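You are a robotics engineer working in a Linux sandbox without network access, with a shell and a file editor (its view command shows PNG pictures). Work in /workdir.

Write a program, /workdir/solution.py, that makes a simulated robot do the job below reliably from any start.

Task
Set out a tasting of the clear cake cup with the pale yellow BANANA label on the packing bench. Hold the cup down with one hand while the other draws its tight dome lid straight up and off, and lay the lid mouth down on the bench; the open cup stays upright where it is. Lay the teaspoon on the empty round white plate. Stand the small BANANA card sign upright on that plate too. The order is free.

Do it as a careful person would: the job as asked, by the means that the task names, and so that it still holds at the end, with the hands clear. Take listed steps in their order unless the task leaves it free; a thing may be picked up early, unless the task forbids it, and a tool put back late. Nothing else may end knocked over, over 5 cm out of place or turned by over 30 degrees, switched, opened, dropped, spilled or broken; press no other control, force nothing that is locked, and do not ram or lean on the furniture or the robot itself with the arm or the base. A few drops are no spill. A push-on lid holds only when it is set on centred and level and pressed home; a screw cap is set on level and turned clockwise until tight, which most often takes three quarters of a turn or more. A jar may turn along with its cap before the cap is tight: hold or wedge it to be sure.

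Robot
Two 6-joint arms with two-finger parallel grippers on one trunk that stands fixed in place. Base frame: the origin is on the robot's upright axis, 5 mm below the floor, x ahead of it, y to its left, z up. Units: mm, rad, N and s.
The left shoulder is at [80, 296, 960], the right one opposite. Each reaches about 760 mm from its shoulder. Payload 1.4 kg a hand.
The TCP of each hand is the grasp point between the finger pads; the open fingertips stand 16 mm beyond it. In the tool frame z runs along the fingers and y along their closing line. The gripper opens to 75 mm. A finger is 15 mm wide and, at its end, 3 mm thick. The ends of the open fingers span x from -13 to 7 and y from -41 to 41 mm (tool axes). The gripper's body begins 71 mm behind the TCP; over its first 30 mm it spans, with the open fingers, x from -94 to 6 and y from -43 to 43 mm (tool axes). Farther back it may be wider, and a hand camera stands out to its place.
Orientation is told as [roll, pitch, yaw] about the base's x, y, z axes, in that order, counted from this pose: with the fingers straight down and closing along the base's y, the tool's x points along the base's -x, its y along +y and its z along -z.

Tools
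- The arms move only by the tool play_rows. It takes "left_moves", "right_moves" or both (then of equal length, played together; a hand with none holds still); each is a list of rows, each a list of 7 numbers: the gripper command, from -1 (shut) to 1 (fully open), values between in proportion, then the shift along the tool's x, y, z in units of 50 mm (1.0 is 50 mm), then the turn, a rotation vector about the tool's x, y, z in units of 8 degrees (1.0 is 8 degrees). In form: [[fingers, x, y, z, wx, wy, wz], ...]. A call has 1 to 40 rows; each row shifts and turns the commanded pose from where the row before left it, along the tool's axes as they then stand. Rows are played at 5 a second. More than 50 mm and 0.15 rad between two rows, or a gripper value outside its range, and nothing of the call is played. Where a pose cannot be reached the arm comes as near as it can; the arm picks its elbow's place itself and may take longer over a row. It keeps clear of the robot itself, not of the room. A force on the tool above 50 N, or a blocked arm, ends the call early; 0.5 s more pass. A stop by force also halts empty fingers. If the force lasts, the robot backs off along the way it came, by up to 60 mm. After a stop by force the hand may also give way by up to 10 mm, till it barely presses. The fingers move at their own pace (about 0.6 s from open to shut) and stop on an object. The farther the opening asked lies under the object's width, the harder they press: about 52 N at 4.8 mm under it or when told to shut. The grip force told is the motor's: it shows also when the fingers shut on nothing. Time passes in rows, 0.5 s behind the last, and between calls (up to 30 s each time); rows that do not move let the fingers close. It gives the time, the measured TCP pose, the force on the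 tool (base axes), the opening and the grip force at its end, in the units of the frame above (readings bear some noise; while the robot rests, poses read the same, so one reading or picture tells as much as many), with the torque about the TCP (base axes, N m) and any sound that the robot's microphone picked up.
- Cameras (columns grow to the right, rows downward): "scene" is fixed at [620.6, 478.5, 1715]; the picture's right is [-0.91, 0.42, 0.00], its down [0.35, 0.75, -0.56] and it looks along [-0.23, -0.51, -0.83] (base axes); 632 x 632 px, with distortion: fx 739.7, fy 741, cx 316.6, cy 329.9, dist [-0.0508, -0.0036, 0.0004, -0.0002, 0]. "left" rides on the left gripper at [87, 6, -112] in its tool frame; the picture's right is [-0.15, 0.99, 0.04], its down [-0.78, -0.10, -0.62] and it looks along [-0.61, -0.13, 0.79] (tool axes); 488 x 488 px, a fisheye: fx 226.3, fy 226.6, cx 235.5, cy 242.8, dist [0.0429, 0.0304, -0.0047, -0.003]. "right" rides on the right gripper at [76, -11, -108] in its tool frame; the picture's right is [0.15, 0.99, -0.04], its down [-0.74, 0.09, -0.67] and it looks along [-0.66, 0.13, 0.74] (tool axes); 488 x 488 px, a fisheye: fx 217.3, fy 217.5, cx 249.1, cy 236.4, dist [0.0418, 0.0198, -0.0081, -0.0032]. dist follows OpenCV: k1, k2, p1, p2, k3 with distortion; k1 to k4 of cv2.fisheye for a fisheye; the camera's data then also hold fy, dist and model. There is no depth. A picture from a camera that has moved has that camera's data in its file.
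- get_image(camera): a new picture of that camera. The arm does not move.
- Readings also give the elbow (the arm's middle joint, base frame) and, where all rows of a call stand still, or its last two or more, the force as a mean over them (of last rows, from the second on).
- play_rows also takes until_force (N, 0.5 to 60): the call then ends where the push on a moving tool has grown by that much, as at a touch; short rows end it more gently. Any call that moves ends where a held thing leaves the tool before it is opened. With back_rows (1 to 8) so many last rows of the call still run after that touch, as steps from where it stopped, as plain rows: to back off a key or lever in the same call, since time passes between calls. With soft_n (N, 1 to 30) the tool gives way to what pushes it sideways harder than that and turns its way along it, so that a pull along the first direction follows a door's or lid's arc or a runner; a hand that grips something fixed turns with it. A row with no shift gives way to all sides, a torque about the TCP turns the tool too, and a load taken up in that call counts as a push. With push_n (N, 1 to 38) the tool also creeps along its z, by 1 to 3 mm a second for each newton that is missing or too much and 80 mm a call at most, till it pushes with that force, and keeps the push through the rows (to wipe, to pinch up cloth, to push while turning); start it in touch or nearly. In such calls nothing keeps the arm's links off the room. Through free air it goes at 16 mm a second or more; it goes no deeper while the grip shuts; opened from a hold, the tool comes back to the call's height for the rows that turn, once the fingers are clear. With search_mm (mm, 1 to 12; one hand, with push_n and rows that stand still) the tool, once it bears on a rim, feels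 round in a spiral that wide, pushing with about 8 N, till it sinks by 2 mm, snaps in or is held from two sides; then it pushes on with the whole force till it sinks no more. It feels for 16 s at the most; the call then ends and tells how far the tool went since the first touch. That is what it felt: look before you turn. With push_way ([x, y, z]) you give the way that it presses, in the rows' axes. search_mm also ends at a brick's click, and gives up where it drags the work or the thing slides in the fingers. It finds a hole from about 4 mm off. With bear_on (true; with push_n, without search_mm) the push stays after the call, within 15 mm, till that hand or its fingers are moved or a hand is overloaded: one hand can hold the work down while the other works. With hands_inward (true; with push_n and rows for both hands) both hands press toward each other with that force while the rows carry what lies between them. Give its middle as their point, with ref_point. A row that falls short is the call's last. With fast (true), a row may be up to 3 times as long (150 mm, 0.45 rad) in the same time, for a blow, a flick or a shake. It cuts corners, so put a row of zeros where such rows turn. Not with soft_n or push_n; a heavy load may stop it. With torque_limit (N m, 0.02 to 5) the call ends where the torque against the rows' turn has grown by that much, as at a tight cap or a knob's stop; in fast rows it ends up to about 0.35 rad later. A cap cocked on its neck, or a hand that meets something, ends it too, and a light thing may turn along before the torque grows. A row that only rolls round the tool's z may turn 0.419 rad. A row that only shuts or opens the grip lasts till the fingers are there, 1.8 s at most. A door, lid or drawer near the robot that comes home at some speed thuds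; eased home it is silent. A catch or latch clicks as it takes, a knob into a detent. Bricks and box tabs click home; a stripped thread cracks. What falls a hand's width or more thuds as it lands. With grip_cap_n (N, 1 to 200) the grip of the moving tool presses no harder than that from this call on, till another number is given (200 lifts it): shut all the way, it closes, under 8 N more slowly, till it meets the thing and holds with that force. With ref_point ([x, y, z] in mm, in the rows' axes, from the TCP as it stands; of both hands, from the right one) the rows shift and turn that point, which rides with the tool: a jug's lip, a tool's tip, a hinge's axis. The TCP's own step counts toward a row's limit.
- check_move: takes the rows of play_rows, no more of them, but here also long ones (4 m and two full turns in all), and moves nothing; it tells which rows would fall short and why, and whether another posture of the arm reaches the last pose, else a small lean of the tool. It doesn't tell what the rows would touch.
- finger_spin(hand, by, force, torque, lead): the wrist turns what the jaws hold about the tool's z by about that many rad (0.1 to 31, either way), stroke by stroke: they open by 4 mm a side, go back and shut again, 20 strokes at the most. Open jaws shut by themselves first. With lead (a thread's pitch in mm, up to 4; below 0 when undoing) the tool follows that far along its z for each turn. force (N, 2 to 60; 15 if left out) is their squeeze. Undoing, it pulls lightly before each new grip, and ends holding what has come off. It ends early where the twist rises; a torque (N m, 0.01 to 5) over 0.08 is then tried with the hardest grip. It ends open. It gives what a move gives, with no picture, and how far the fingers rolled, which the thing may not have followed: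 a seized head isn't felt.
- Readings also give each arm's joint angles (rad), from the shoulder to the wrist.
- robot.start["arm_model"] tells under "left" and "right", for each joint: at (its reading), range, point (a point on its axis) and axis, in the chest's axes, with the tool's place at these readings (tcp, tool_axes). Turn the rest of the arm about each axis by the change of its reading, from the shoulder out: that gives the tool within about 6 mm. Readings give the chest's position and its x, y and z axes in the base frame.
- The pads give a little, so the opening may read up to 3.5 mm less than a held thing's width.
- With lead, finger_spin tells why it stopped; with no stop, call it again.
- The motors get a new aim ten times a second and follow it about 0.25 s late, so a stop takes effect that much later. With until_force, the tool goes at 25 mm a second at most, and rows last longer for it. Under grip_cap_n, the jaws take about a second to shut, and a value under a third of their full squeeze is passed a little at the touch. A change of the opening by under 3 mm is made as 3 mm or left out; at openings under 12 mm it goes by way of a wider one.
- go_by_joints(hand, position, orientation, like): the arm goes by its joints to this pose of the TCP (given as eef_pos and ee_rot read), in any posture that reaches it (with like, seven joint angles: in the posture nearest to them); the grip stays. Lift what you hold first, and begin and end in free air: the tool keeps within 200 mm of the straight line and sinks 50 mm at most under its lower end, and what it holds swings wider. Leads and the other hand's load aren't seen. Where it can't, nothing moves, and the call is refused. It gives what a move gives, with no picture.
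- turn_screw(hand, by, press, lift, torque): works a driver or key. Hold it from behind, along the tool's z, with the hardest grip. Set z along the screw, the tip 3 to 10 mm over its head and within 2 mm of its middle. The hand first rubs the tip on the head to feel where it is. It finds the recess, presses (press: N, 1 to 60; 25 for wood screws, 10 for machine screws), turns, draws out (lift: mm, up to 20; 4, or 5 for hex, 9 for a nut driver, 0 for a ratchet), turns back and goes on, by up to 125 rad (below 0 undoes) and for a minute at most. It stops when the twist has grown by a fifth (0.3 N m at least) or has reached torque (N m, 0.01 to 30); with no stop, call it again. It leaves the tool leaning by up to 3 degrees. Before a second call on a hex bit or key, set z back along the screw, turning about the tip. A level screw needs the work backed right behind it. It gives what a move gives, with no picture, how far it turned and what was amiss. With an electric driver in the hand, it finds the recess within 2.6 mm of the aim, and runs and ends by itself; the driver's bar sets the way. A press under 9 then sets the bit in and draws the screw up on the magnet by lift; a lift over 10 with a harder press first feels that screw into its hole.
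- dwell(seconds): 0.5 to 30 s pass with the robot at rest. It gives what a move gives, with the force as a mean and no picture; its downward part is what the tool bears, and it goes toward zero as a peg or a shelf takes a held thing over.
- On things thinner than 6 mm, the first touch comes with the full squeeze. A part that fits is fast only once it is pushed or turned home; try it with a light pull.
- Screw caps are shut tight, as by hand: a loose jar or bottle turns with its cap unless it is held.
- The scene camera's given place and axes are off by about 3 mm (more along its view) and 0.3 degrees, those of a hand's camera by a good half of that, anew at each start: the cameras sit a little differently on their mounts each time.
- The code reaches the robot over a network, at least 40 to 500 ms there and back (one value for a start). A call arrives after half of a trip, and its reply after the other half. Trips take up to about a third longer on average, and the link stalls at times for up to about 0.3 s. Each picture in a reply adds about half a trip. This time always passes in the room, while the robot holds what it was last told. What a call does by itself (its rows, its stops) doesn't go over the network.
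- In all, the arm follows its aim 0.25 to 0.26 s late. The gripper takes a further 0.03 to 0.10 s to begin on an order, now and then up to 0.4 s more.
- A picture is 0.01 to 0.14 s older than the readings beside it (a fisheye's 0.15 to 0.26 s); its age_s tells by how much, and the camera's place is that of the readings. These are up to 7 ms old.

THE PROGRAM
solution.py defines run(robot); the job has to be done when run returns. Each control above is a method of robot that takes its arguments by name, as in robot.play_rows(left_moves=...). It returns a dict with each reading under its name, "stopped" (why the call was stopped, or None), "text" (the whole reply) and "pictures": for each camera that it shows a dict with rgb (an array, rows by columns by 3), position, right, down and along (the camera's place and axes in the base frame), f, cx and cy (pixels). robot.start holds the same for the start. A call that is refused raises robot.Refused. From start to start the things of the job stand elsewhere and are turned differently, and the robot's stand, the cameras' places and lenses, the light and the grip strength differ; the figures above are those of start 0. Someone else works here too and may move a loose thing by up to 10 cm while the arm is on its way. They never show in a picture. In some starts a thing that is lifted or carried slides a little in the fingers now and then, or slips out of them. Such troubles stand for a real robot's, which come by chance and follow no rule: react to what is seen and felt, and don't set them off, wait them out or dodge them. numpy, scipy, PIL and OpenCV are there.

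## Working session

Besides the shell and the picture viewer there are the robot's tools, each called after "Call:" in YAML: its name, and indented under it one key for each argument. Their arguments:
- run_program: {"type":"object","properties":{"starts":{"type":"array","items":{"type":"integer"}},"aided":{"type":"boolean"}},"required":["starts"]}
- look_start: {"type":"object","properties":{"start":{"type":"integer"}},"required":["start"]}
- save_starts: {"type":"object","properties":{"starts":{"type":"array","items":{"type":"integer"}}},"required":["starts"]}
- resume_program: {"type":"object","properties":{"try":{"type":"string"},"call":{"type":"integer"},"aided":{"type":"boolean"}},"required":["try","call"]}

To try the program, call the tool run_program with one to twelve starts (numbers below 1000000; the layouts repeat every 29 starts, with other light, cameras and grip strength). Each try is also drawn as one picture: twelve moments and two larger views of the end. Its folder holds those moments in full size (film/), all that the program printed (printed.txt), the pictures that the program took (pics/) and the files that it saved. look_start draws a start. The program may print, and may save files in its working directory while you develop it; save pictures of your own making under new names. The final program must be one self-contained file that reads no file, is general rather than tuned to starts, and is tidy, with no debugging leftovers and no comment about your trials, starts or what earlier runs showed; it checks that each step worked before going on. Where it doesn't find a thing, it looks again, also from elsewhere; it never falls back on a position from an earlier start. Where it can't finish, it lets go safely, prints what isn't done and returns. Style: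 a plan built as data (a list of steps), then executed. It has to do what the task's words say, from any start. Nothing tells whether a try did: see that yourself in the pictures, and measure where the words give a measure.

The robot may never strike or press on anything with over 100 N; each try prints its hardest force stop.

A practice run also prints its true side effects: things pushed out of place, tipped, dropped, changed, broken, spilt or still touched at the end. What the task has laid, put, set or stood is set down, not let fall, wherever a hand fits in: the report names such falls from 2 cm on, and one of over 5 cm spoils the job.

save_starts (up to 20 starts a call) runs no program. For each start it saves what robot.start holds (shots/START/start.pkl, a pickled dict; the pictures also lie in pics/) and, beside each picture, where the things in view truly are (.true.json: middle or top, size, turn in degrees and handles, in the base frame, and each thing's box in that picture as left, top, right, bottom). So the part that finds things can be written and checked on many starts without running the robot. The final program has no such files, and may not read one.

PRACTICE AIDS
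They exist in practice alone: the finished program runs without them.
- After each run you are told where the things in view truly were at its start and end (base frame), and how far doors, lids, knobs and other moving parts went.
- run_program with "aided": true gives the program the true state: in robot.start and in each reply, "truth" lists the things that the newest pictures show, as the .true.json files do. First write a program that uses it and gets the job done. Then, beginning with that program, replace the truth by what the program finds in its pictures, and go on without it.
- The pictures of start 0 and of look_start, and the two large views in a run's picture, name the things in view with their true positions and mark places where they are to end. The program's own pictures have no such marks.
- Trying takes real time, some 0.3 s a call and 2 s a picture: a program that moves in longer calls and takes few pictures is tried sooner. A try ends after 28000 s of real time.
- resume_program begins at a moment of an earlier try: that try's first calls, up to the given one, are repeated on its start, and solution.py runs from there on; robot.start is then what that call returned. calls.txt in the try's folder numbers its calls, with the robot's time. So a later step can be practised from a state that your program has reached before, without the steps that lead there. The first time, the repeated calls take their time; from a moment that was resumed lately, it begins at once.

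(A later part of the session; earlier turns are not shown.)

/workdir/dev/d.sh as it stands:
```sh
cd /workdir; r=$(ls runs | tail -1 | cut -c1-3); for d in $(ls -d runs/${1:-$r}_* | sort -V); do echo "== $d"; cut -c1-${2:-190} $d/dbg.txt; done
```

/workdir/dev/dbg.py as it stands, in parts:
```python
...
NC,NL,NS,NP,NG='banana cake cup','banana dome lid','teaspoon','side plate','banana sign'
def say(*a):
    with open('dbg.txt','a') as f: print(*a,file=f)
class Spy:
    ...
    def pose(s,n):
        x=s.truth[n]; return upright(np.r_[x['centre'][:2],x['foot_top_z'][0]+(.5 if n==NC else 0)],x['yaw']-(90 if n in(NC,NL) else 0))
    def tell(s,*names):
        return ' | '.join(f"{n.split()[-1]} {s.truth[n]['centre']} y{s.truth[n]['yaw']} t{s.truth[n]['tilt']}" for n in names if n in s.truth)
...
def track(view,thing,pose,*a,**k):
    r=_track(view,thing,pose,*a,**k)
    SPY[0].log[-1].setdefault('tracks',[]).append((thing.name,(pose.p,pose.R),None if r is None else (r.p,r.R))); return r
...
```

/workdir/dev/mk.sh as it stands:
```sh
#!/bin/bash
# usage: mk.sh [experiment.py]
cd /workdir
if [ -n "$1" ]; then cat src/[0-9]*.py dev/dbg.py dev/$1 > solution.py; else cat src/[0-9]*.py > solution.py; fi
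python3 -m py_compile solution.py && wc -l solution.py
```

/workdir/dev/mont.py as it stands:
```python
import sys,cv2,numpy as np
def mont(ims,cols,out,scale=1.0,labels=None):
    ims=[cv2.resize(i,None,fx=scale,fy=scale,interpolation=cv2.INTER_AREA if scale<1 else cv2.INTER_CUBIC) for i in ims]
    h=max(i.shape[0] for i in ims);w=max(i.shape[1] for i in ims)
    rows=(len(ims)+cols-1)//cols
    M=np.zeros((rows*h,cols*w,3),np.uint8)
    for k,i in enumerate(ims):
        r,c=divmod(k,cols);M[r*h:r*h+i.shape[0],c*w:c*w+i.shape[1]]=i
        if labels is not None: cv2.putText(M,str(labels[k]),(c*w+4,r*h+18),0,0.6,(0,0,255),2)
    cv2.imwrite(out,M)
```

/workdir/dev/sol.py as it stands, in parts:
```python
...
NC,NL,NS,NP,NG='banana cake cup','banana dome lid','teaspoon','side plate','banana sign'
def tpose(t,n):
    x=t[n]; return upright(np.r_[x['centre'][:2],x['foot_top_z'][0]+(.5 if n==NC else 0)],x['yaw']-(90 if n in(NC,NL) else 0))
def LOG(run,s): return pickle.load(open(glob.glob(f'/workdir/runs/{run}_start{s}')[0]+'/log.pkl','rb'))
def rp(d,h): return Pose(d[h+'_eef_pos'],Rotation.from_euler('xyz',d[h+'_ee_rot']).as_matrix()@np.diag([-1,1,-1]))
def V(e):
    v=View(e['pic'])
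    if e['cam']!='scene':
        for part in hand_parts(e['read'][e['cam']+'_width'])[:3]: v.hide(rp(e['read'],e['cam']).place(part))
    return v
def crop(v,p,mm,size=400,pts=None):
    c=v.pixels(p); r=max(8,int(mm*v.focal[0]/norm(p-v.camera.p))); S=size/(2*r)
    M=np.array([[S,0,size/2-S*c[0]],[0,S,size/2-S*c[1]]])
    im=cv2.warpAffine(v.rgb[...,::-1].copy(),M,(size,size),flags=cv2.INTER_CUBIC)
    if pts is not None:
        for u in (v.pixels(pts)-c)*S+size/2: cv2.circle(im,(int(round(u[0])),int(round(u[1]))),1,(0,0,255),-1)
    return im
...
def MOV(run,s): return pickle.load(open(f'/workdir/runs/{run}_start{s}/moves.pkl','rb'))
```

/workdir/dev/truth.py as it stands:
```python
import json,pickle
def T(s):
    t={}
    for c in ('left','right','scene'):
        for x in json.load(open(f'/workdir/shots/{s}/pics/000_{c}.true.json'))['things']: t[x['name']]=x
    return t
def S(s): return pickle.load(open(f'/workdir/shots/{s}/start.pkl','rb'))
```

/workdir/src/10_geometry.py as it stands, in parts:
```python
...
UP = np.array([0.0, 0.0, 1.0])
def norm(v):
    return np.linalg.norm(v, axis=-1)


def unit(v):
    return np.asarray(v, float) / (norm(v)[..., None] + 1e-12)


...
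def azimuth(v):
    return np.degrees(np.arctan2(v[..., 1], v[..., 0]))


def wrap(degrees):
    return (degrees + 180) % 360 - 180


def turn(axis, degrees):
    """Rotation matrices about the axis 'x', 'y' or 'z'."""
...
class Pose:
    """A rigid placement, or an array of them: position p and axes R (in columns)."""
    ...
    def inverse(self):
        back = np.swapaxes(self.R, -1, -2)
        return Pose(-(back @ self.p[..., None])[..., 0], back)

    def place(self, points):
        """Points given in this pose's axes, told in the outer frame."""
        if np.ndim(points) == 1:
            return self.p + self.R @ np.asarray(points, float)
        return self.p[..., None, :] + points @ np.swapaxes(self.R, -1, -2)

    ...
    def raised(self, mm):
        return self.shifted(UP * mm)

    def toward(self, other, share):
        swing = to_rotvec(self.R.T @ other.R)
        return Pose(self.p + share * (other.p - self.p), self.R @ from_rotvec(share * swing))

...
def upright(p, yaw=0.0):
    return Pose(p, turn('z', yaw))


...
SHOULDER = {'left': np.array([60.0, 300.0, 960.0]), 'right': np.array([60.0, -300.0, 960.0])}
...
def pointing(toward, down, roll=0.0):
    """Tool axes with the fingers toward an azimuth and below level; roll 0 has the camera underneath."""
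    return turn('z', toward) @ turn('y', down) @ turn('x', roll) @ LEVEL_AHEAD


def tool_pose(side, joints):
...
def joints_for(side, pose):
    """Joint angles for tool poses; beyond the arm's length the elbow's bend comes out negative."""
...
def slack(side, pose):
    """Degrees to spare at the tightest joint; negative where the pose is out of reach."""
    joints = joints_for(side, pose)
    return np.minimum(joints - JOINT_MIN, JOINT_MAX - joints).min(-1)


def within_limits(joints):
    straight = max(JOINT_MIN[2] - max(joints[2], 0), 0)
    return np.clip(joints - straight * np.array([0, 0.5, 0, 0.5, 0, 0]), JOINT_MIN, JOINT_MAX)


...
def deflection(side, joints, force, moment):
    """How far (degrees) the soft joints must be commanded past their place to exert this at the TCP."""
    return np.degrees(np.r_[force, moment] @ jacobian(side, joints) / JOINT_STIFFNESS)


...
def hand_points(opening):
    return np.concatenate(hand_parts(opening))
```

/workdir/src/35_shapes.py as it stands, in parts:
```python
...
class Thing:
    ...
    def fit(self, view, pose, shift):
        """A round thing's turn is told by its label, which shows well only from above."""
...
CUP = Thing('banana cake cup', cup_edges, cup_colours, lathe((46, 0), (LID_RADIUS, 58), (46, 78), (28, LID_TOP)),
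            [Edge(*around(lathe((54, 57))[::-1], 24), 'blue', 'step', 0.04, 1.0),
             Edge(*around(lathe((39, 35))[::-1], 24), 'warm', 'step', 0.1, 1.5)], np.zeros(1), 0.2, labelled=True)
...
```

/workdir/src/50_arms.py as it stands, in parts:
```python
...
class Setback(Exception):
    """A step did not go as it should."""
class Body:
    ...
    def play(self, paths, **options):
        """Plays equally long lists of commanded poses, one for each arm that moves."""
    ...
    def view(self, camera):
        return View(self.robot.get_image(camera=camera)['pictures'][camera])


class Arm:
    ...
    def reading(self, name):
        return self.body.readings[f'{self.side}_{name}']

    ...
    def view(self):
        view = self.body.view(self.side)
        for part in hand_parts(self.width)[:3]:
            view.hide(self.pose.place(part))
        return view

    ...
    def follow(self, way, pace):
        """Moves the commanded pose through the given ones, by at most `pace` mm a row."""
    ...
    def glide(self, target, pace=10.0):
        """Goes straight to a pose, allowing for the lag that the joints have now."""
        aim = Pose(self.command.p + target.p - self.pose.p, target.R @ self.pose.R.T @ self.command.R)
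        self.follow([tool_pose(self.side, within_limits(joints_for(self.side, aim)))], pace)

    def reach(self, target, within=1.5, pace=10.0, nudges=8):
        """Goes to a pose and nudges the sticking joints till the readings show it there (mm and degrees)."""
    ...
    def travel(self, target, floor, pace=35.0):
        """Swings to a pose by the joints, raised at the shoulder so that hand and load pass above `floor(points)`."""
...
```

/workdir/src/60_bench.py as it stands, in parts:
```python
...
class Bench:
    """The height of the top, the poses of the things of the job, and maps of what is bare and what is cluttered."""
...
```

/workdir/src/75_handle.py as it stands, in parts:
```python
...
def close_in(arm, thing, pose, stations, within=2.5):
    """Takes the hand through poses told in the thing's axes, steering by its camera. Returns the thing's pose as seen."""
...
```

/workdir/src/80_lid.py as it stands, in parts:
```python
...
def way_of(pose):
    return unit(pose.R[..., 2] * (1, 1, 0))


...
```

```bash
cd /workdir && cat > dev/i3.py <<'E'
import sys; sys.path.insert(0,'dev')
from sol import *
L=[e for e in LOG('025',7) if e['tag']=='top']
ims=[]
for i in (2,5,8):
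    e=L[i]; v=V(e); c=tpose(e['truth'],NC); h=rp(e['read'],'left'); s=CUP.fit(v,c,5)
    for cc in (c,s.pose):
        p=cc.inverse()@h; a=wrap(azimuth(p.R[:,1])-270); print(i,'a%.1f'%a,turn('z',-180-a)@p.place(np.array([0,0,16.])),'roll %.1f'%np.degrees(np.arcsin(p.R[2,1])),end=' | ')
    print(e['truth'][NC]['tilt'],e['read']['left_wrist_force'],e['read']['left_grip_force'])
    ims.append(crop(v,h.place(np.array([0,0,10.])),55,520))
cv2.imwrite('dev/z.png',np.hstack(ims))
M=MOV('025',7)
for k,r in M[:62]:
    if 'grip_cap_n' in k or 1: 
        h=rp(r,'left')
        if 'grip_cap_n' in k: print('   before',last); print(k.get('grip_cap_n'),r['left_width'],r['left_grip_force'],h.place(np.array([0,0,16.])),r['left_wrist_force'])
        last=(h.place(np.array([0,0,16.])),r['left_wrist_force'])
E
python3 dev/i3.py | awk 'NR<=3 || /^3 |^200 5|^200 0/ {if(prev && /^3 /) print prev; print} {prev=$0}'
```

```text
2 a-56.6 [-5.1  1.4 89.5] roll 3.0 | 2 a-50.7 [-4.5  0.6 89. ] roll 0.6 | 0 [1.3, 0.0, 2.9] 58.6
5 a-57.4 [-10.1   1.9  89.4] roll 2.6 | 5 a-50.8 [-8.6  1.1 88.9] roll -0.2 | 0 [5.8, -1.1, 2.7] 57.4
8 a-57.0 [-11.8   2.3  88.8] roll 2.4 | 8 a-52.5 [-9.2  0.7 89. ] roll -0.5 | 0 [3.5, -1.7, 2.6] 57.1
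   before (array([510. , 148.5, 998.2]), [-10.3, 3.1, -5.8])
3 55.5 6.2 [510.8 149.2 998.1] [-2.4, 1.2, 0.1]
200 54.0 58.6 [509.4 149.6 999. ] [1.3, 0.0, 2.9]
   before (array([508.7, 148.6, 998.6]), [3.9, -1.3, 0.2])
3 54.8 7.1 [508.  148.5 998.9] [6.0, -1.8, 1.6]
200 54.0 57.4 [508.  148.5 998.9] [5.8, -1.1, 2.7]
   before (array([510.6, 143.7, 998.8]), [6.7, -2.0, 3.6])
3 54.8 7.5 [508.6 142.5 998.4] [-5.0, 2.4, -0.2]
200 53.8 57.1 [508.9 142.5 998.3] [3.5, -1.7, 2.6]
```

View /workdir/dev/z.png

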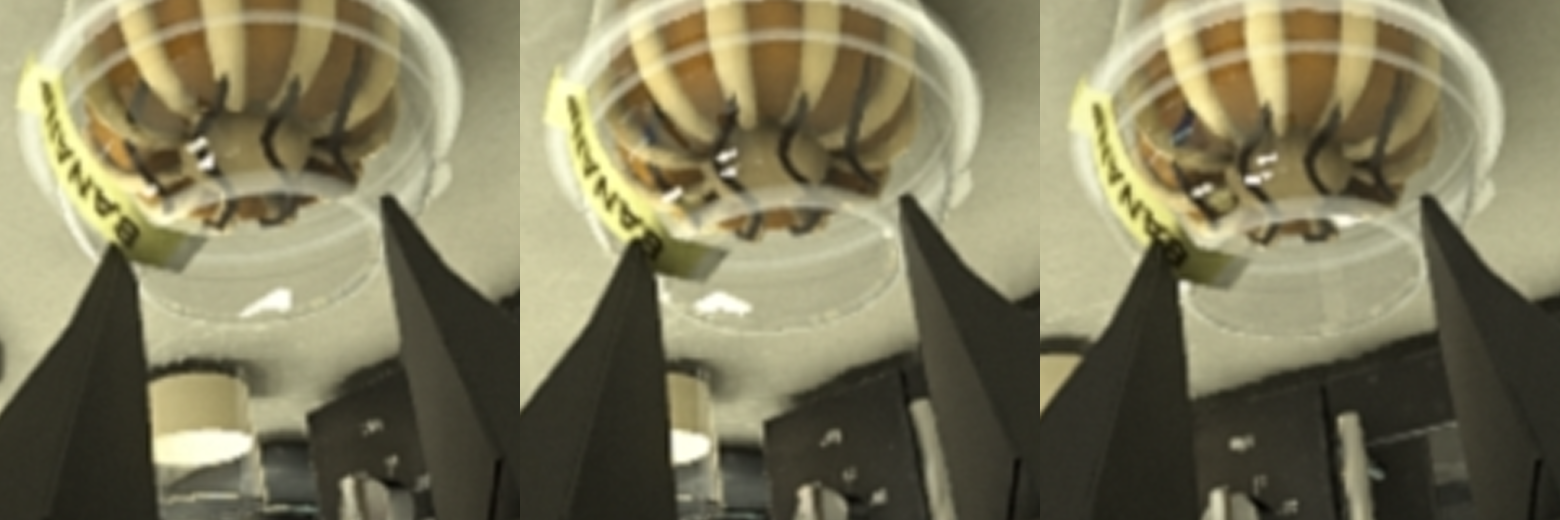

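```bash
cd /workdir && cat > dev/i2.py <<'E'
def work(spy,b):
    bench=Bench(); bench.level=spy.pose(NP).p[2]; L,R=b.arms
    cup0=spy.pose(NC); spy.tag='top'
    def at(a,z,x=0,y=0): return upright((0,0,0),180+a)@Pose((x,y,z),turn('x',2.5)@pointing(0,66,0))@Pose((0,0,-16))
    def cupnow(): return upright(np.r_[spy.pose(NC).p[:2],cup0.p[2]],spy.pose(NC).yaw)
    def rel():
        p=cupnow().inverse()@L.pose; a=wrap(azimuth(p.R[:,1])-270)
        return 'w%.1f a%.0f %.0f %.0f %.1f'%(L.width,a,*turn('z',-180-a)@p.place(np.array([0,0,16.])))
    def grip(*a):
        try: L.grip(*a)
        except Setback: pass
    L.travel(cup0@at(-55,130),bench.high_road)
    def home():
        c=cupnow(); d=unit(cup0.p-c.p); L.glide(L.pose.raised(25)); grip(0)
        P=lambda p,z: Pose(p+UP*z,pointing(-20,66))@Pose((0,0,-16))
        L.reach(P(c.p-60*d,115),4); L.reach(P(c.p-60*d,80),3); L.reach(P(cup0.p-42*d,80),3,pace=4); L.glide(L.pose.raised(35)); grip(75)
    def one(a,z,x):
        L.view()
        if norm(cupnow().p-cup0.p)>30: home(); L.view()
        if norm(cupnow().p-cup0.p)>70: raise Setback('far')
        cup=cupnow(); L.reach(cup@at(a,102,x,1.5),3); L.reach(cup@at(a,z,x,1.5),0.8,nudges=6)
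        out=[rel()[6:]]
        for cap in (3,200):
            grip(44,cap); out.append(rel())
            if L.width<46: break
        say(' | '.join(out)); grip(75)
    for a,z,x in [(-57,89,-5),(-57,89,0),(-57,89,5),(-57,89,-10),(-57,91,-5),(-57,93,-5),(-57,87,-5),(-57,85,-5),(-57,83,-5)]+[(a,89,-4) for a in range(-72,-10,5)]: one(a,z,x)
E
bash dev/mk.sh i2.py
```

```text
1182 solution.py
```

Call:
run_program:
  starts: [7]
  aided: true

```text
start 7: the program ran to its end; ended at 170 s after 135 calls; force stops 0; side effects: cup banana was pushed out of place; cup banana was moved or tipped; picture: runs/031_start7/film.png
truly, at the start (base frame, mm): banana cake cup middle [511.0, 146.0, 938.0], turned -79.0 degrees; teaspoon middle [409.0, 35.0, 917.0], turned 135.0 degrees; side plate middle [460.0, -155.0, 920.0], turned 89.0 degrees; banana sign middle [514.0, -306.0, 935.0], turned -132.0 degrees; banana dome lid middle [511.0, 146.0, 984.0], turned -79.0 degrees; small banana cake middle [511.0, 146.0, 944.0], turned -51.0 degrees; carrot dome lid middle [595.0, -594.0, 984.0], turned -57.0 degrees; small carrot cake middle [595.0, -594.0, 944.0], turned -130.0 degrees; carrot cake cup middle [595.0, -594.0, 938.0], turned -57.0 degrees
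truly, at the end (base frame, mm): banana cake cup middle [598.0, 93.0, 938.0], turned -107.0 degrees; teaspoon middle [409.0, 35.0, 917.0], turned 135.0 degrees; side plate middle [460.0, -155.0, 920.0], turned 89.0 degrees; banana sign middle [514.0, -306.0, 935.0], turned -132.0 degrees; banana dome lid middle [598.0, 93.0, 984.0], turned -107.0 degrees; small banana cake middle [597.0, 92.0, 944.0], turned -80.0 degrees; microwave timer dial middle [738.0, -15.0, 1007.0], turned to 0.0 degrees (shut 0.0, open 300.0); glass of glaze middle [668.0, -82.0, 952.0], turned 67.0 degrees; microwave power dial middle [738.0, -15.0, 1104.0], turned to 180.0 degrees (shut 0.0, open 180.0); microwave door middle [768.0, 214.0, 1051.0], turned to 0.0 degrees (shut 0.0, open 100.0); spare silk sunflower middle [682.0, -376.0, 960.0], turned 89.0 degrees; cream jug middle [648.0, -198.0, 960.0], turned -138.0 degrees; bud pot middle [679.0, -376.0, 936.0], turned 89.0 degrees; carrot dome lid middle [595.0, -594.0, 984.0], turned -57.0 degrees; small carrot cake middle [595.0, -594.0, 944.0], turned -130.0 degrees; carrot cake cup middle [595.0, -594.0, 938.0], turned -57.0 degrees
truly, parts that move: microwave door turns from 0 (shut) to 100 (open) degrees: 0 at the start, 0 to 0 on the way, 0 at the end; microwave power dial turns from 0 (shut) to 180 (open) degrees: 180 at the start, 180 to 180 on the way, 180 at the end; microwave timer dial turns from 0 (shut) to 300 (open) degrees: 0 at the start, 0 to 0 on the way, 0 at the end
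```

```bash
cd /workdir && bash dev/d.sh | grep -v '!'
```

```text
== runs/031_start7
a-57 -6 1 90.6 | w54.8 a-58 -6 3 91.9 | w53.8 a-58 -6 3 91.9
a-56 1 2 89.4 | w54.5 a-56 -0 2 91.7 | w54.0 a-56 -0 2 91.8
a-57 5 1 89.5 | w54.5 a-57 6 2 91.9 | w53.8 a-57 6 2 91.9
a-57 -10 1 88.9 | w54.8 a-58 -10 3 88.8 | w54.0 a-58 -10 3 88.9
a-57 -5 2 92.1 | w54.5 a-57 -5 2 91.5 | w53.8 a-57 -5 2 91.5
a-57 -4 1 93.1 | w43.8 a-57 -4 2 97.3
a-57 -5 2 86.4 | w54.8 a-57 -7 2 90.1 | w54.0 a-57 -8 3 90.1
a-57 -5 0 85.4 | w54.8 a-54 -8 1 88.3 | w54.0 a-55 -8 1 88.3
a-57 -6 -0 83.7 | w51.2 a-48 -15 3 87.2 | w44.2 a-19 -81 2 87.6
SETBACK far
```

```bash
cd /workdir && cat > dev/i1.py <<'E'
import sys; sys.path.insert(0,'dev')
from sol import *
A=np.arange(-110,-20,2); B=np.arange(-10,90,2)
def rng(a,k,m=3): return '%4d..%4d'%(a[k>m].min(),a[k>m].max()) if (k>m).any() else '   (%4.0f) '%k.max()
for s in sorted(range(29),key=lambda s:norm((tpose(TR(s),NC).p-SHOULDER['right'])[:2])):
    c=tpose(TR(s),NC); o=[]
    for down,lean in ((46,0),(46,10),(46,-10)):
        o.append(rng(A,slack('left',upright(c.p,A)@Pose((-28,0,38),turn('x',lean)@pointing(0,down,180))@Pose((-7,0,-16)))))
    for down in (8,15,25):
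        o.append(rng(B,slack('right',upright(c.p,B)@Pose((4,0,90),pointing(0,down,0))@Pose((-5,0,-16)))))
    if s%2 or s in(14,16,2): print('%2d'%s,c.p[:2],'%.0f'%norm((c.p-SHOULDER['right'])[:2]),' | '.join(o))
E
python3 dev/i1.py
```

```text
 7 [511. 146.] 634  -94.. -70 | -102.. -70 |  -86.. -70 |  -10..  88 |  -10..  88 |    0..  88
27 [523. 143.] 641  -94.. -70 | -102.. -70 |  -86.. -70 |  -10..  88 |  -10..  88 |    0..  88
21 [526. 153.] 650  -92.. -68 | -100.. -68 |  -84.. -68 |  -10..  88 |   -6..  88 |    4..  84
17 [495. 225.] 682  -88.. -58 |  -96.. -58 |  -80.. -58 |    2..  88 |    8..  88 |   24..  78
11 [547. 204.] 701  -86.. -62 |  -92.. -62 |  -78.. -62 |    4..  88 |   10..  82 |   32..  60
 5 [563. 204.] 712  -82.. -64 |  -90.. -62 |  -76.. -64 |    6..  84 |   16..  76 |    ( -10) 
 2 [551. 234.] 725  -82.. -60 |  -90.. -58 |  -74.. -60 |   14..  82 |   24..  72 |    ( -19) 
23 [510. 287.] 740  -80.. -52 |  -88.. -50 |  -72.. -50 |   26..  78 |   42..  64 |    ( -35) 
19 [605. 212.] 748  -76.. -64 |  -82.. -62 |  -68.. -64 |   24..  64 |    ( -10)  |    ( -45) 
15 [560. 266.] 755  -76.. -56 |  -84.. -56 |  -68.. -56 |   36..  60 |    ( -19)  |    ( -54) 
13 [560. 272.] 760  -78.. -56 |  -84.. -54 |  -70.. -56 |   38..  60 |    ( -20)  |    ( -53) 
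 1 [551. 293.] 770  -76.. -52 |  -82.. -52 |  -66.. -52 |    ( -13)  |    ( -32)  |    ( -66) 
 3 [537. 323.] 785  -72.. -48 |  -80.. -48 |  -64.. -48 |    ( -28)  |    ( -47)  |    ( -81) 
25 [655. 243.] 806  -64.. -60 |  -70.. -60 |    (  -0)  |    ( -47)  |    ( -66)  |    ( -99) 
16 [644. 302.] 839  -60.. -54 |  -68.. -54 |  -54.. -54 |    ( -80)  |    ( -98)  |    (-131) 
 9 [628. 318.] 839  -62.. -52 |  -70.. -52 |  -56.. -52 |    ( -79)  |    ( -98)  |    (-130) 
14 [626. 349.] 861  -60.. -50 |  -66.. -50 |  -52.. -50 |    (-102)  |    (-120)  |    (-152) 
```

```bash
cd /workdir && cat > dev/i5.py <<'E'
def work(spy,b):
    bench=Bench(); bench.level=spy.pose(NP).p[2]; L,R=b.arms
    cup=cup0=spy.pose(NC); spy.tag='top'
    def at(a,z,x=0,down=14): return upright((0,0,0),a-cup0.yaw)@Pose((x,0,z),pointing(0,down,0))@Pose((-5,0,-16))
    def rel():
        nonlocal cup
        cup=track(R.view(),CUP,cup) or cup
        p=cup.inverse()@R.pose; a=wrap(azimuth(p.R[:,1])-90)
        return 'w%.1f %.0f %.0f %.1f r%.0f'%(R.width,*turn('z',-a)@p.place(np.array([5,0,16.])),np.degrees(p.R[2,1]))
    def grip(*a):
        try: R.grip(*a)
        except Setback: pass
    R.travel(cup0@at(25,125,-40),lambda p:bench.level+50); cup=close_in(R,CUP,cup,[at(25,125,-40),at(25,100,0)])
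    def one(a,z,x):
        if norm(spy.pose(NC).p-cup0.p)>50: raise Setback('far')
        R.reach(cup@at(a,96,x),2); rel(); R.reach(cup@at(a,z,x),0.8,nudges=6)
        out=[rel()[6:]]
        for cap in (3,200):
            grip(44,cap); out.append(rel())
            if R.width<46: break
        say('a%.0f'%wrap(azimuth(R.pose.R[:,2])-spy.pose(NC).yaw-180),' | '.join(out),spy.tell(NC)); grip(75)
    for a,z,x in [(25,88,6),(25,90,6),(25,92,6),(25,85,6),(25,82,6),(25,87,0),(25,87,14)]+[(a,87,6) for a in range(30,62,5)]: one(a,z,x)
E
bash dev/mk.sh i5.py
```

```text
1177 solution.py
```

Call:
run_program:
  starts: [7,0]
  aided: true

```text
start 7: the program ran to its end; ended at 233 s after 227 calls; force stops 0; side effects: cup banana was pushed out of place; the hand isn't clear of cup banana/cap; picture: runs/032_start7/film.png
truly, at the start (base frame, mm): banana cake cup middle [511.0, 146.0, 938.0], turned -79.0 degrees; teaspoon middle [409.0, 35.0, 917.0], turned 135.0 degrees; side plate middle [460.0, -155.0, 920.0], turned 89.0 degrees; banana sign middle [514.0, -306.0, 935.0], turned -132.0 degrees; banana dome lid middle [511.0, 146.0, 984.0], turned -79.0 degrees; small banana cake middle [511.0, 146.0, 944.0], turned -51.0 degrees; carrot dome lid middle [595.0, -594.0, 984.0], turned -57.0 degrees; small carrot cake middle [595.0, -594.0, 944.0], turned -130.0 degrees; carrot cake cup middle [595.0, -594.0, 938.0], turned -57.0 degrees
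truly, at the end (base frame, mm): banana cake cup middle [517.0, 171.0, 938.0], turned -30.0 degrees; teaspoon middle [409.0, 35.0, 917.0], turned 135.0 degrees; side plate middle [460.0, -155.0, 920.0], turned 89.0 degrees; banana sign middle [514.0, -306.0, 935.0], turned -132.0 degrees; banana dome lid middle [517.0, 171.0, 984.0], turned -30.0 degrees; small banana cake middle [517.0, 172.0, 944.0], turned -14.0 degrees; microwave door middle [768.0, 214.0, 1051.0], turned to 0.0 degrees (shut 0.0, open 100.0); microwave timer dial middle [738.0, -15.0, 1007.0], turned to 0.0 degrees (shut 0.0, open 300.0); glass of glaze middle [668.0, -82.0, 952.0], turned 67.0 degrees; microwave power dial middle [738.0, -15.0, 1104.0], turned to 180.0 degrees (shut 0.0, open 180.0); cream jug middle [648.0, -198.0, 960.0], turned -138.0 degrees; microwave turntable middle [934.0, 204.0, 958.0], turned to 0.0 degrees (shut 0.0, open 90.0)
truly, parts that move: microwave door turns from 0 (shut) to 100 (open) degrees: 0 at the start, 0 to 0 on the way, 0 at the end; microwave timer dial turns from 0 (shut) to 300 (open) degrees: 0 at the start, 0 to 0 on the way, 0 at the end; microwave power dial turns from 0 (shut) to 180 (open) degrees: 180 at the start, 180 to 180 on the way, 180 at the end; microwave turntable turns from 0 (shut) to 90 (open) degrees: 0 at the start, 0 to 0 on the way, 0 at the end

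start 0: the program ran to its end; ended at 227 s after 258 calls; force stops 0; side effects: the hand isn't clear of cup banana/cap; picture: runs/032_start0/film.png
truly, at the start (base frame, mm): banana cake cup middle [512.0, 226.0, 933.0], turned -97.0 degrees; teaspoon middle [501.0, 105.0, 912.0], turned 168.0 degrees; side plate middle [521.0, -50.0, 915.0], turned 94.0 degrees; banana sign middle [604.0, -238.0, 929.0], turned 22.0 degrees; small banana cake middle [512.0, 226.0, 939.0], turned -69.0 degrees; banana dome lid middle [512.0, 226.0, 979.0], turned -97.0 degrees; left bench cupboard door middle [390.0, 166.0, 515.0], turned to 0.0 degrees (shut 0.0, open 108.0); right bench cupboard door middle [436.0, -398.0, 515.0], turned to 0.0 degrees (shut 0.0, open 108.0); spare silk sunflower middle [746.0, -275.0, 955.0], turned 95.0 degrees; bud pot middle [743.0, -276.0, 931.0], turned 95.0 degrees
truly, at the end (base frame, mm): banana cake cup middle [518.0, 218.0, 933.0], turned -99.0 degrees; teaspoon middle [501.0, 105.0, 912.0], turned 168.0 degrees; side plate middle [521.0, -50.0, 915.0], turned 94.0 degrees; banana sign middle [604.0, -238.0, 929.0], turned 22.0 degrees; banana dome lid middle [518.0, 218.0, 979.0], turned -99.0 degrees; small banana cake middle [518.0, 218.0, 939.0], turned -66.0 degrees; microwave timer dial middle [769.0, 89.0, 1002.0], turned to 0.0 degrees (shut 0.0, open 300.0); microwave door middle [778.0, 320.0, 1046.0], turned to 0.0 degrees (shut 0.0, open 100.0); microwave power dial middle [769.0, 89.0, 1099.0], turned to 180.0 degrees (shut 0.0, open 180.0); glass of glaze middle [741.0, 12.0, 947.0], turned 112.0 degrees; cream jug middle [738.0, -128.0, 955.0], turned -137.0 degrees; microwave turntable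 middle [943.0, 325.0, 953.0], turned to 0.0 degrees (shut 0.0, open 90.0)
truly, parts that move: left bench cupboard door turns from 0 (shut) to 108 (open) degrees: 0 at the start, 0 to 0 on the way, 0 at the end; right bench cupboard door turns from 0 (shut) to 108 (open) degrees: 0 at the start, 0 to 0 on the way, 0 at the end; microwave door turns from 0 (shut) to 100 (open) degrees: 0 at the start, 0 to 0 on the way, 0 at the end; microwave timer dial turns from 0 (shut) to 300 (open) degrees: 0 at the start, 0 to 0 on the way, 0 at the end; microwave power dial turns from 0 (shut) to 180 (open) degrees: 180 at the start, 180 to 180 on the way, 180 at the end; microwave turntable turns from 0 (shut) to 90 (open) degrees: 0 at the start, 0 to 0 on the way, 0 at the end
```

```bash
cd /workdir && bash dev/d.sh | grep -v '!'
```

```text
== runs/032_start0
a29 7 -1 84.0 r0 | w72.0 6 -1 85.3 r-0 | w56.6 9 2 91.1 r-2 cup [511.0, 225.0, 934.0] y-94.0 t2
a35 5 -0 89.8 r0 | w57.3 7 0 93.7 r-1 | w57.0 7 0 93.7 r-1 cup [515.0, 224.0, 933.0] y-100.0 t0
a36 7 -1 99.5 r0 | w45.1 8 -1 101.1 r0 cup [515.0, 224.0, 933.0] y-100.0 t0
a32 5 -1 85.9 r0 | w71.5 5 -1 86.5 r0 | w56.8 3 -0 93.3 r-2 cup [517.0, 227.0, 935.0] y-96.0 t3
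a35 10 -4 85.7 r0 | w69.0 9 -1 86.7 r-1 | w57.0 12 -0 91.1 r-2 cup [515.0, 225.0, 934.0] y-98.0 t1
a33 0 -0 89.4 r0 | w63.7 -0 -0 89.8 r0 | w56.4 2 1 91.8 r-0 cup [505.0, 219.0, 933.0] y-94.0 t1
a34 14 -1 87.5 r0 | w58.7 16 -1 89.7 r0 | w56.8 15 0 91.0 r-2 cup [506.0, 218.0, 934.0] y-96.0 t1
a44 4 -2 87.0 r1 | w71.1 4 -1 86.9 r1 | w56.4 8 0 92.8 r-0 cup [505.0, 214.0, 933.0] y-99.0 t0
a51 6 -1 88.4 r1 | w66.7 5 0 88.8 r1 | w54.7 6 -0 94.0 r1 cup [505.0, 213.0, 933.0] y-101.0 t0
a54 6 -3 87.9 r0 | w65.3 6 1 88.7 r0 | w54.3 6 1 93.5 r-0 cup [509.0, 214.0, 933.0] y-99.0 t0
a61 6 -2 89.1 r0 | w60.3 6 1 90.6 r0 | w55.9 6 -0 94.1 r1 cup [511.0, 214.0, 933.0] y-101.0 t0
a65 6 -0 85.1 r0 | w72.5 6 -0 84.9 r0 | w56.8 8 0 91.8 r0 cup [513.0, 215.0, 933.0] y-101.0 t0
a70 5 -1 86.3 r0 | w69.2 5 -0 86.3 r0 | w57.0 6 -0 92.2 r-0 cup [515.0, 217.0, 933.0] y-101.0 t0
a73 5 -1 83.6 r0 | w68.3 5 -0 86.8 r-0 | w57.0 6 1 91.8 r-2 cup [518.0, 218.0, 933.0] y-99.0 t1
== runs/032_start7
a18 6 -0 88.5 r0 | w55.0 7 -0 90.9 r0 | w54.0 7 -0 90.7 r0 cup [512.0, 148.0, 938.0] y-82.0 t0
a20 6 -0 91.3 r0 | w55.0 6 -1 91.8 r0 | w54.0 6 -0 91.9 r0 cup [512.0, 148.0, 938.0] y-82.0 t0
a20 6 -0 91.3 r-0 | w54.8 5 -0 91.8 r-0 | w53.8 5 -0 92.1 r0 cup [512.0, 149.0, 938.0] y-80.0 t0
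a21 5 0 86.0 r0 | w54.8 5 -0 91.9 r0 | w54.0 6 -0 91.7 r0 cup [513.0, 149.0, 938.0] y-79.0 t0
a21 7 0 82.5 r0 | w55.0 9 -0 91.7 r0 | w54.0 9 -1 91.7 r0 cup [513.0, 150.0, 938.0] y-78.0 t0
a20 -0 -2 89.4 r0 | w55.0 -0 -0 91.4 r-0 | w54.0 -0 -0 91.5 r-0 cup [514.0, 151.0, 938.0] y-75.0 t0
a21 15 0 86.7 r-0 | w55.0 17 -0 90.8 r0 | w54.0 17 -1 90.9 r0 cup [513.0, 151.0, 938.0] y-75.0 t0
a19 6 0 87.2 r0 | w54.8 5 -0 92.0 r0 | w54.0 5 -0 92.0 r0 cup [511.0, 151.0, 938.0] y-68.0 t0
a19 7 1 84.6 r-0 | w55.0 6 -0 91.7 r-0 | w54.0 6 -1 91.7 r-0 cup [514.0, 154.0, 938.0] y-62.0 t0
a21 6 -0 86.0 r-0 | w56.5 8 0 90.0 r-1 | w54.0 6 -0 91.5 r-0 cup [516.0, 156.0, 938.0] y-57.0 t0
a23 6 -0 86.3 r-0 | w55.0 6 -2 95.1 r0 | w45.2 13 -4 93.5 r-0 cup [513.0, 160.0, 938.0] y-53.0 t0
a20 7 -1 88.2 r0 | w55.5 5 -0 90.9 r-0 | w54.0 4 -0 91.1 r-1 cup [516.0, 163.0, 938.0] y-44.0 t0
a18 7 1 86.4 r-0 | w56.5 8 0 90.2 r-1 | w54.0 5 -0 91.7 r-1 cup [518.0, 168.0, 938.0] y-36.0 t0
a19 7 1 86.8 r-0 | w55.0 5 -1 92.1 r-1 | w54.0 5 -1 92.1 r-1 cup [518.0, 171.0, 938.0] y-30.0 t0
```

```bash
cd /workdir && cat > dev/i6.py <<'E'
import numpy as np
from scipy.optimize import linprog
def hd(a): a=np.radians(a); return np.array([np.cos(a),np.sin(a),0])
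Z=np.array([0,0,1.])
def cone(n,mu):
    a=np.cross(n,(0.3,0.5,0.8)); a/=np.linalg.norm(a); b=np.cross(n,a)
    return [n+mu*(np.cos(t)*a+np.sin(t)*b) for t in np.linspace(0,2*np.pi,32,endpoint=False)]
def solve(th,mu,mub,P=6,W=1,zt=44,Sp=52,tw=10):
    cols=[];tag=[]
    def add(p,n,m,t):
        for f in cone(n,m): cols.append(np.r_[f,np.cross(p,f)]); tag.append(t)
    add(np.array([-31,36.5,zt]),hd(-54),mu,1); add(np.array([-31,-36.5,zt]),hd(54),mu,2)
    for a in range(0,360,36): add(50.5*hd(a),Z,mub,0)
    u=hd(th); w=np.cross(Z,u)
    for s in(-1,1):
        add(27.3*w+92*Z+s*tw/2*u,-w,mu,3); add(-27.3*w+92*Z+s*tw/2*u,w,mu,4)
    A=np.array(cols).T; tag=np.array(tag); n=len(tag); pull=tag>=3
    Aeq=np.c_[np.r_[A,[A[2]*pull],[(w@A[:3])*((tag==4)*1.-(tag==3))/2]],np.zeros(8)]; beq=np.r_[0,0,W,0,0,0,P,Sp]
    Aub=[np.r_[(hd(a)@A[:3])*pull,-1] for a in range(0,360,10)]+[np.r_[A[1]*((tag==2)*1.-(tag==1))/2,0],np.r_[-A[2]*((tag==1)|(tag==2)),0]]
    r=linprog(np.r_[np.full(n,1e-3),1],Aub,[0]*36+[48,25],Aeq,beq)
    if r.status: return '%-44s'%'  --'
    x=r.x[:-1]; B=A@(x*pull); M=B[3:]-np.cross(92*Z,B[:3]); H=A@(x*((tag==1)|(tag==2)))
    return 'B%4.1f@%3.0f roll%5.0f pitch%4.0f S%2.0f V%2.0f H%4.1f,%4.1f'%(r.x[-1],np.degrees(np.arctan2(B[1],B[0]))%360,M@u,M@w,Aub[-2]@r.x,Aub[-1]@r.x,*H[:2])
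for mub in(.3,.7):
  for mu in(.25,.3,.4,.5,.6,.75):
    print(mub,'%.2f'%mu,' | '.join(solve(th,mu,mub) for th in(72,108)))
E
python3 dev/i6.py
```

```text
0.3 0.25   --                                         |   --                                        
0.3 0.30 B 8.9@175 roll  571 pitch 133 S 8 V 5 H 8.9,-0.8 | B 9.0@185 roll  570 pitch-137 S 8 V 5 H 9.0, 0.7
0.3 0.40 B 6.1@175 roll  436 pitch 112 S 7 V 5 H 6.1,-0.5 | B 6.1@175 roll  419 pitch-166 S 7 V 5 H 6.1,-0.5
0.3 0.50 B 4.3@175 roll  347 pitch  96 S 7 V 5 H 4.3,-0.4 | B 4.3@175 roll  337 pitch-126 S 7 V 5 H 4.3,-0.4
0.3 0.60 B 2.8@175 roll  275 pitch  84 S 8 V 5 H 2.8,-0.2 | B 2.8@175 roll  272 pitch -94 S 8 V 5 H 2.8,-0.2
0.3 0.75 B 0.0@126 roll  172 pitch -31 S16 V 6 H 0.4, 0.0 | B 0.0@229 roll  154 pitch -37 S16 V 6 H 0.4, 0.0
0.7 0.25   --                                         |   --                                        
0.7 0.30 B 8.9@175 roll  571 pitch 133 S 8 V 5 H 8.9,-0.8 | B 9.0@185 roll  570 pitch-137 S 8 V 5 H 9.0, 0.7
0.7 0.40 B 6.1@175 roll  436 pitch 112 S 7 V 5 H 6.1,-0.5 | B 6.1@175 roll  419 pitch-166 S 7 V 5 H 6.1,-0.5
0.7 0.50 B 4.3@175 roll  347 pitch  96 S 7 V 5 H 4.3,-0.4 | B 4.3@175 roll  337 pitch-126 S 7 V 5 H 4.3,-0.4
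0.7 0.60 B 0.0@140 roll 1058 pitch -47 S38 V24 H13.3, 0.6 | B 0.0@337 roll -725 pitch 250 S38 V24 H13.3, 0.6
0.7 0.75 B 0.0@125 roll  114 pitch -21 S10 V 7 H 1.6, 0.1 | B 0.0@217 roll  152 pitch  76 S10 V 7 H 1.6, 0.1
```

```bash
cd /workdir && cat > dev/i7.py <<'E'
def crown(a,z=86,x=6,down=14): return upright((0,0,0),a)@Pose((x,0,z),pointing(0,down,0))@Pose((-5,0,-16))
def wall(a,x=-29,z=38,down=46): return upright((0,0,0),a)@Pose((x,0,z),pointing(0,down,180))@Pose((-3,0,-16))
def grip(arm,*a):
    try: arm.grip(*a)
    except Setback: pass
def exert(b,rest,loads,n=3):
    aims={a:tool_pose(a.side,within_limits(rest[a]+deflection(a.side,rest[a],*f))) for a,f in loads.items()}
    b.play({a:[a.command.toward(aim,(i+1)/n) for i in range(n)] for a,aim in aims.items()})
def setup(spy,b):
    level=spy.pose(NP).p[2]; L,R=b.arms
    cup=cup0=spy.pose(NC)
    ah=90; ac=ah+108
    spy.tag='crown'
    R.travel(cup@crown(ac,125,-40),lambda p:level+50); cup=close_in(R,CUP,cup,[crown(ac,125,-40),crown(ac,100,0)])
    R.reach(cup@crown(ac),1.2,nudges=5); grip(R,44,3); w=R.width; R.follow([R.command.raised(-8)],4); grip(R,44,200); say('crown',w,R.width)
    spy.tag='hold'; L.view(); cup=spy.pose(NC)
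    L.travel(cup@wall(ah,-80,70),lambda p:level+60)
    cup=close_in(L,CUP,cup,[wall(ah,-80,70),wall(ah,-48,42)],1.5); L.reach(cup@wall(ah),1.2,nudges=4)
    L.view(); R.view(); say('hold',(cup.inverse()@L.pose).p-wall(ah).p,spy.tell(NC),'call',spy.n)
def pull(spy,b):
    L,R=b.arms; spy.tag='pull'
    rest={a:joints_for(a.side,a.command) for a in b.arms}; p0={a:a.pose for a in b.arms}
    d=way_of(L.pose); F=turn('z',-azimuth(d)); u=way_of(R.pose)
    def st():
        L.view()
        return ' '.join('%s w%.1f g%.0f d%s F%s'%(a.side[0],a.width,a.reading('grip_force'),(F@(a.pose.p-p0[a].p)).round(),(F@a.reading('wrist_force')).round()) for a in b.arms)+' '+spy.tell(NC)
    def loads(B,P,V):
        return {L:(B*d-V*UP,np.zeros(3)),R:(-B*d+P*UP,u*(np.cross(UP,d)@u)*(52*B+28*P))}
    exert(b,rest,loads(6,0,0),10); say('brace',st())
    grip(L,71,200); say('squeeze',st())
    for P in np.arange(1,20,1.):
        exert(b,rest,loads(6+0.8*P,P,0.8*P)); pop=b.readings.get('heard'); say(P,st())
        if pop or R.width<48: break
    say(spy.tell(NL)); R.view()
def work(spy,b):
    setup(spy,b); pull(spy,b)
E
bash dev/mk.sh i7.py
```

```text
1191 solution.py
```

Call:
run_program:
  starts: [7]
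  aided: true

```text
start 7: the program ran to its end; ended at 43 s after 31 calls; force stops 1, the hardest at 63 N; side effects: cup banana/cap is still touched; picture: runs/033_start7/film.png
truly, at the start (base frame, mm): banana cake cup middle [511.0, 146.0, 938.0], turned -79.0 degrees; teaspoon middle [409.0, 35.0, 917.0], turned 135.0 degrees; side plate middle [460.0, -155.0, 920.0], turned 89.0 degrees; banana sign middle [514.0, -306.0, 935.0], turned -132.0 degrees; banana dome lid middle [511.0, 146.0, 984.0], turned -79.0 degrees; small banana cake middle [511.0, 146.0, 944.0], turned -51.0 degrees; carrot dome lid middle [595.0, -594.0, 984.0], turned -57.0 degrees; small carrot cake middle [595.0, -594.0, 944.0], turned -130.0 degrees; carrot cake cup middle [595.0, -594.0, 938.0], turned -57.0 degrees
truly, at the end (base frame, mm): banana cake cup middle [513.0, 147.0, 938.0], turned -80.0 degrees; teaspoon middle [409.0, 35.0, 917.0], turned 135.0 degrees; side plate middle [460.0, -155.0, 920.0], turned 89.0 degrees; banana sign middle [514.0, -306.0, 935.0], turned -132.0 degrees; banana dome lid middle [513.0, 147.0, 984.0], turned -80.0 degrees; small banana cake middle [513.0, 146.0, 944.0], turned -52.0 degrees; microwave door middle [768.0, 214.0, 1051.0], turned to 0.0 degrees (shut 0.0, open 100.0); microwave timer dial middle [738.0, -15.0, 1007.0], turned to 0.0 degrees (shut 0.0, open 300.0); glass of glaze middle [668.0, -82.0, 952.0], turned 67.0 degrees; microwave power dial middle [738.0, -15.0, 1104.0], turned to 180.0 degrees (shut 0.0, open 180.0); cream jug middle [648.0, -198.0, 960.0], turned -138.0 degrees; left bench cupboard door middle [368.0, 96.0, 520.0], turned to 0.0 degrees (shut 0.0, open 108.0)
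truly, parts that move: microwave door turns from 0 (shut) to 100 (open) degrees: 0 at the start, 0 to 0 on the way, 0 at the end; microwave timer dial turns from 0 (shut) to 300 (open) degrees: 0 at the start, 0 to 0 on the way, 0 at the end; microwave power dial turns from 0 (shut) to 180 (open) degrees: 180 at the start, 180 to 180 on the way, 180 at the end; microwave turntable turns from 0 (shut) to 90 (open) degrees: 0 at the start, 0 to 0 on the way, 0 at the end; left bench cupboard door turns from 0 (shut) to 108 (open) degrees: 0 at the start, 0 to 0 on the way, 0 at the end
```

```bash
cd /workdir && bash dev/d.sh
```

```text
== runs/033_start7
crown 55.0 53.8
   ! 20 None [('left hand out of reach, approached as far as the arm can', 'row 5 (row 5: joint 6 at its end (1 is at the shoulder); short by 3.0 mm and 0.07 rad)')]
   ! 30 None [('left hand out of reach, approached as far as the arm can', 'row 1 (row 1: joint 6 at its end (1 is at the shoulder); short by 1.0 mm and 0.07 rad)')]
   ! 31 stopped in row 3 (left hand): the force on the tool passed its limit at 63 N (the readings are from after the stop); the commanded pose is now the measured one [('stops so far', '1, 
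SETBACK a move was stopped: stopped in row 3 (left hand): the force on the tool passed its limit at 63 N (the readings are from after the stop); the commanded pose is now the measured one
```

```bash
cd /workdir && cat > dev/i3.py <<'E'
import sys; sys.path.insert(0,'dev')
from sol import *
M=MOV('033',7); c=tpose(TR(7),NC)
for k,r in M[-11:]:
    h=rp(r,'left'); R=rp(r,'right'); a=h.place(hand_points(75)); bb=R.place(hand_points(54))
    print(len(k.get('left_moves',[])),(upright(c.p,-79).inverse()@h).place(np.array([3,0,16.])),joints_for('left',h),r['left_wrist_force'],r['right_wrist_force'],'gap %.0f'%norm(a[:,None]-bb).min())
L=LOG('033',7)
ims=[cv2.resize(e['pic']['rgb'][...,::-1],(488,488)) for e in L[-2:]]+[cv2.resize(cv2.imread(sorted(glob.glob('runs/033_start7/film/*'))[i]),(488,488)) for i in(-3,)]
print(sorted(glob.glob('runs/033_start7/film/*'))[-4:])
cv2.imwrite('dev/z.png',np.hstack(ims))
E
python3 dev/i3.py
```

```text
23 [-79.2  -1.5  56.2] [  11.3   20.4   88.3   44.3  -46.1 -117.5] [2.9, 2.3, 0.3] [0.3, 0.8, 3.5] gap 49
9 [-29.3 -70.6  43.5] [  -0.7    2.8  110.3   25.8  -33.  -117.3] [4.8, 2.1, 0.3] [0.5, 0.2, 2.2] gap 27
3 [ -9.5 -85.4  35.8] [  -8.1   -4.   120.7   11.1  -22.3 -117.2] [2.3, 2.3, 1.6] [0.9, 0.4, 2.9] gap 12
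2 [ -9.2 -86.1  25.5] [ -12.    -6.6  126.9    2.2  -13.1 -117.1] [4.8, 0.0, 0.7] [-0.3, 0.4, 3.4] gap 11
2 [ -8.9 -82.3  22.2] [ -14.6   -7.2  129.5   -2.9   -6.6 -117.1] [3.7, 3.0, -0.6] [-0.2, 0.7, 3.0] gap 13
1 [ -7.  -80.   23.2] [ -16.7   -7.6  130.6   -5.6   -2.3 -117.1] [-1.8, 4.7, 9.1] [0.3, -0.3, 2.7] gap 10
2 [ -6.9 -79.7  23. ] [ -17.2   -7.6  130.8   -6.    -1.1 -117.1] [-7.6, 4.7, 11.8] [0.8, -0.1, 2.5] gap 10
2 [ -7.1 -79.7  22.5] [ -17.2   -7.6  130.9   -6.    -1.  -117. ] [-10.7, 4.7, 20.2] [0.0, 0.4, 2.2] gap 10
2 [ -7.7 -79.8  18.4] [ -17.2   -7.   130.9   -6.1   -0.9 -117.1] [-14.9, 6.1, 23.4] [0.9, 0.4, 1.8] gap 9
25 [ -8.5 -79.3  19. ] [ -16.6   -7.   130.9   -6.1   -1.9 -117.2] [-15.3, 4.6, 24.6] [-0.2, -0.1, 2.4] gap 10
3 [ -5.5 -81.1  22.8] [ -16.7   -7.4  129.9   -4.3   -2.7 -117. ] [-2.4, 2.6, 4.4] [0.4, 0.3, -0.1] gap 8
['runs/033_start7/film/08_38s.png', 'runs/033_start7/film/09_43s.png', 'runs/033_start7/film/10_43s.png', 'runs/033_start7/film/11_43s.png']
```

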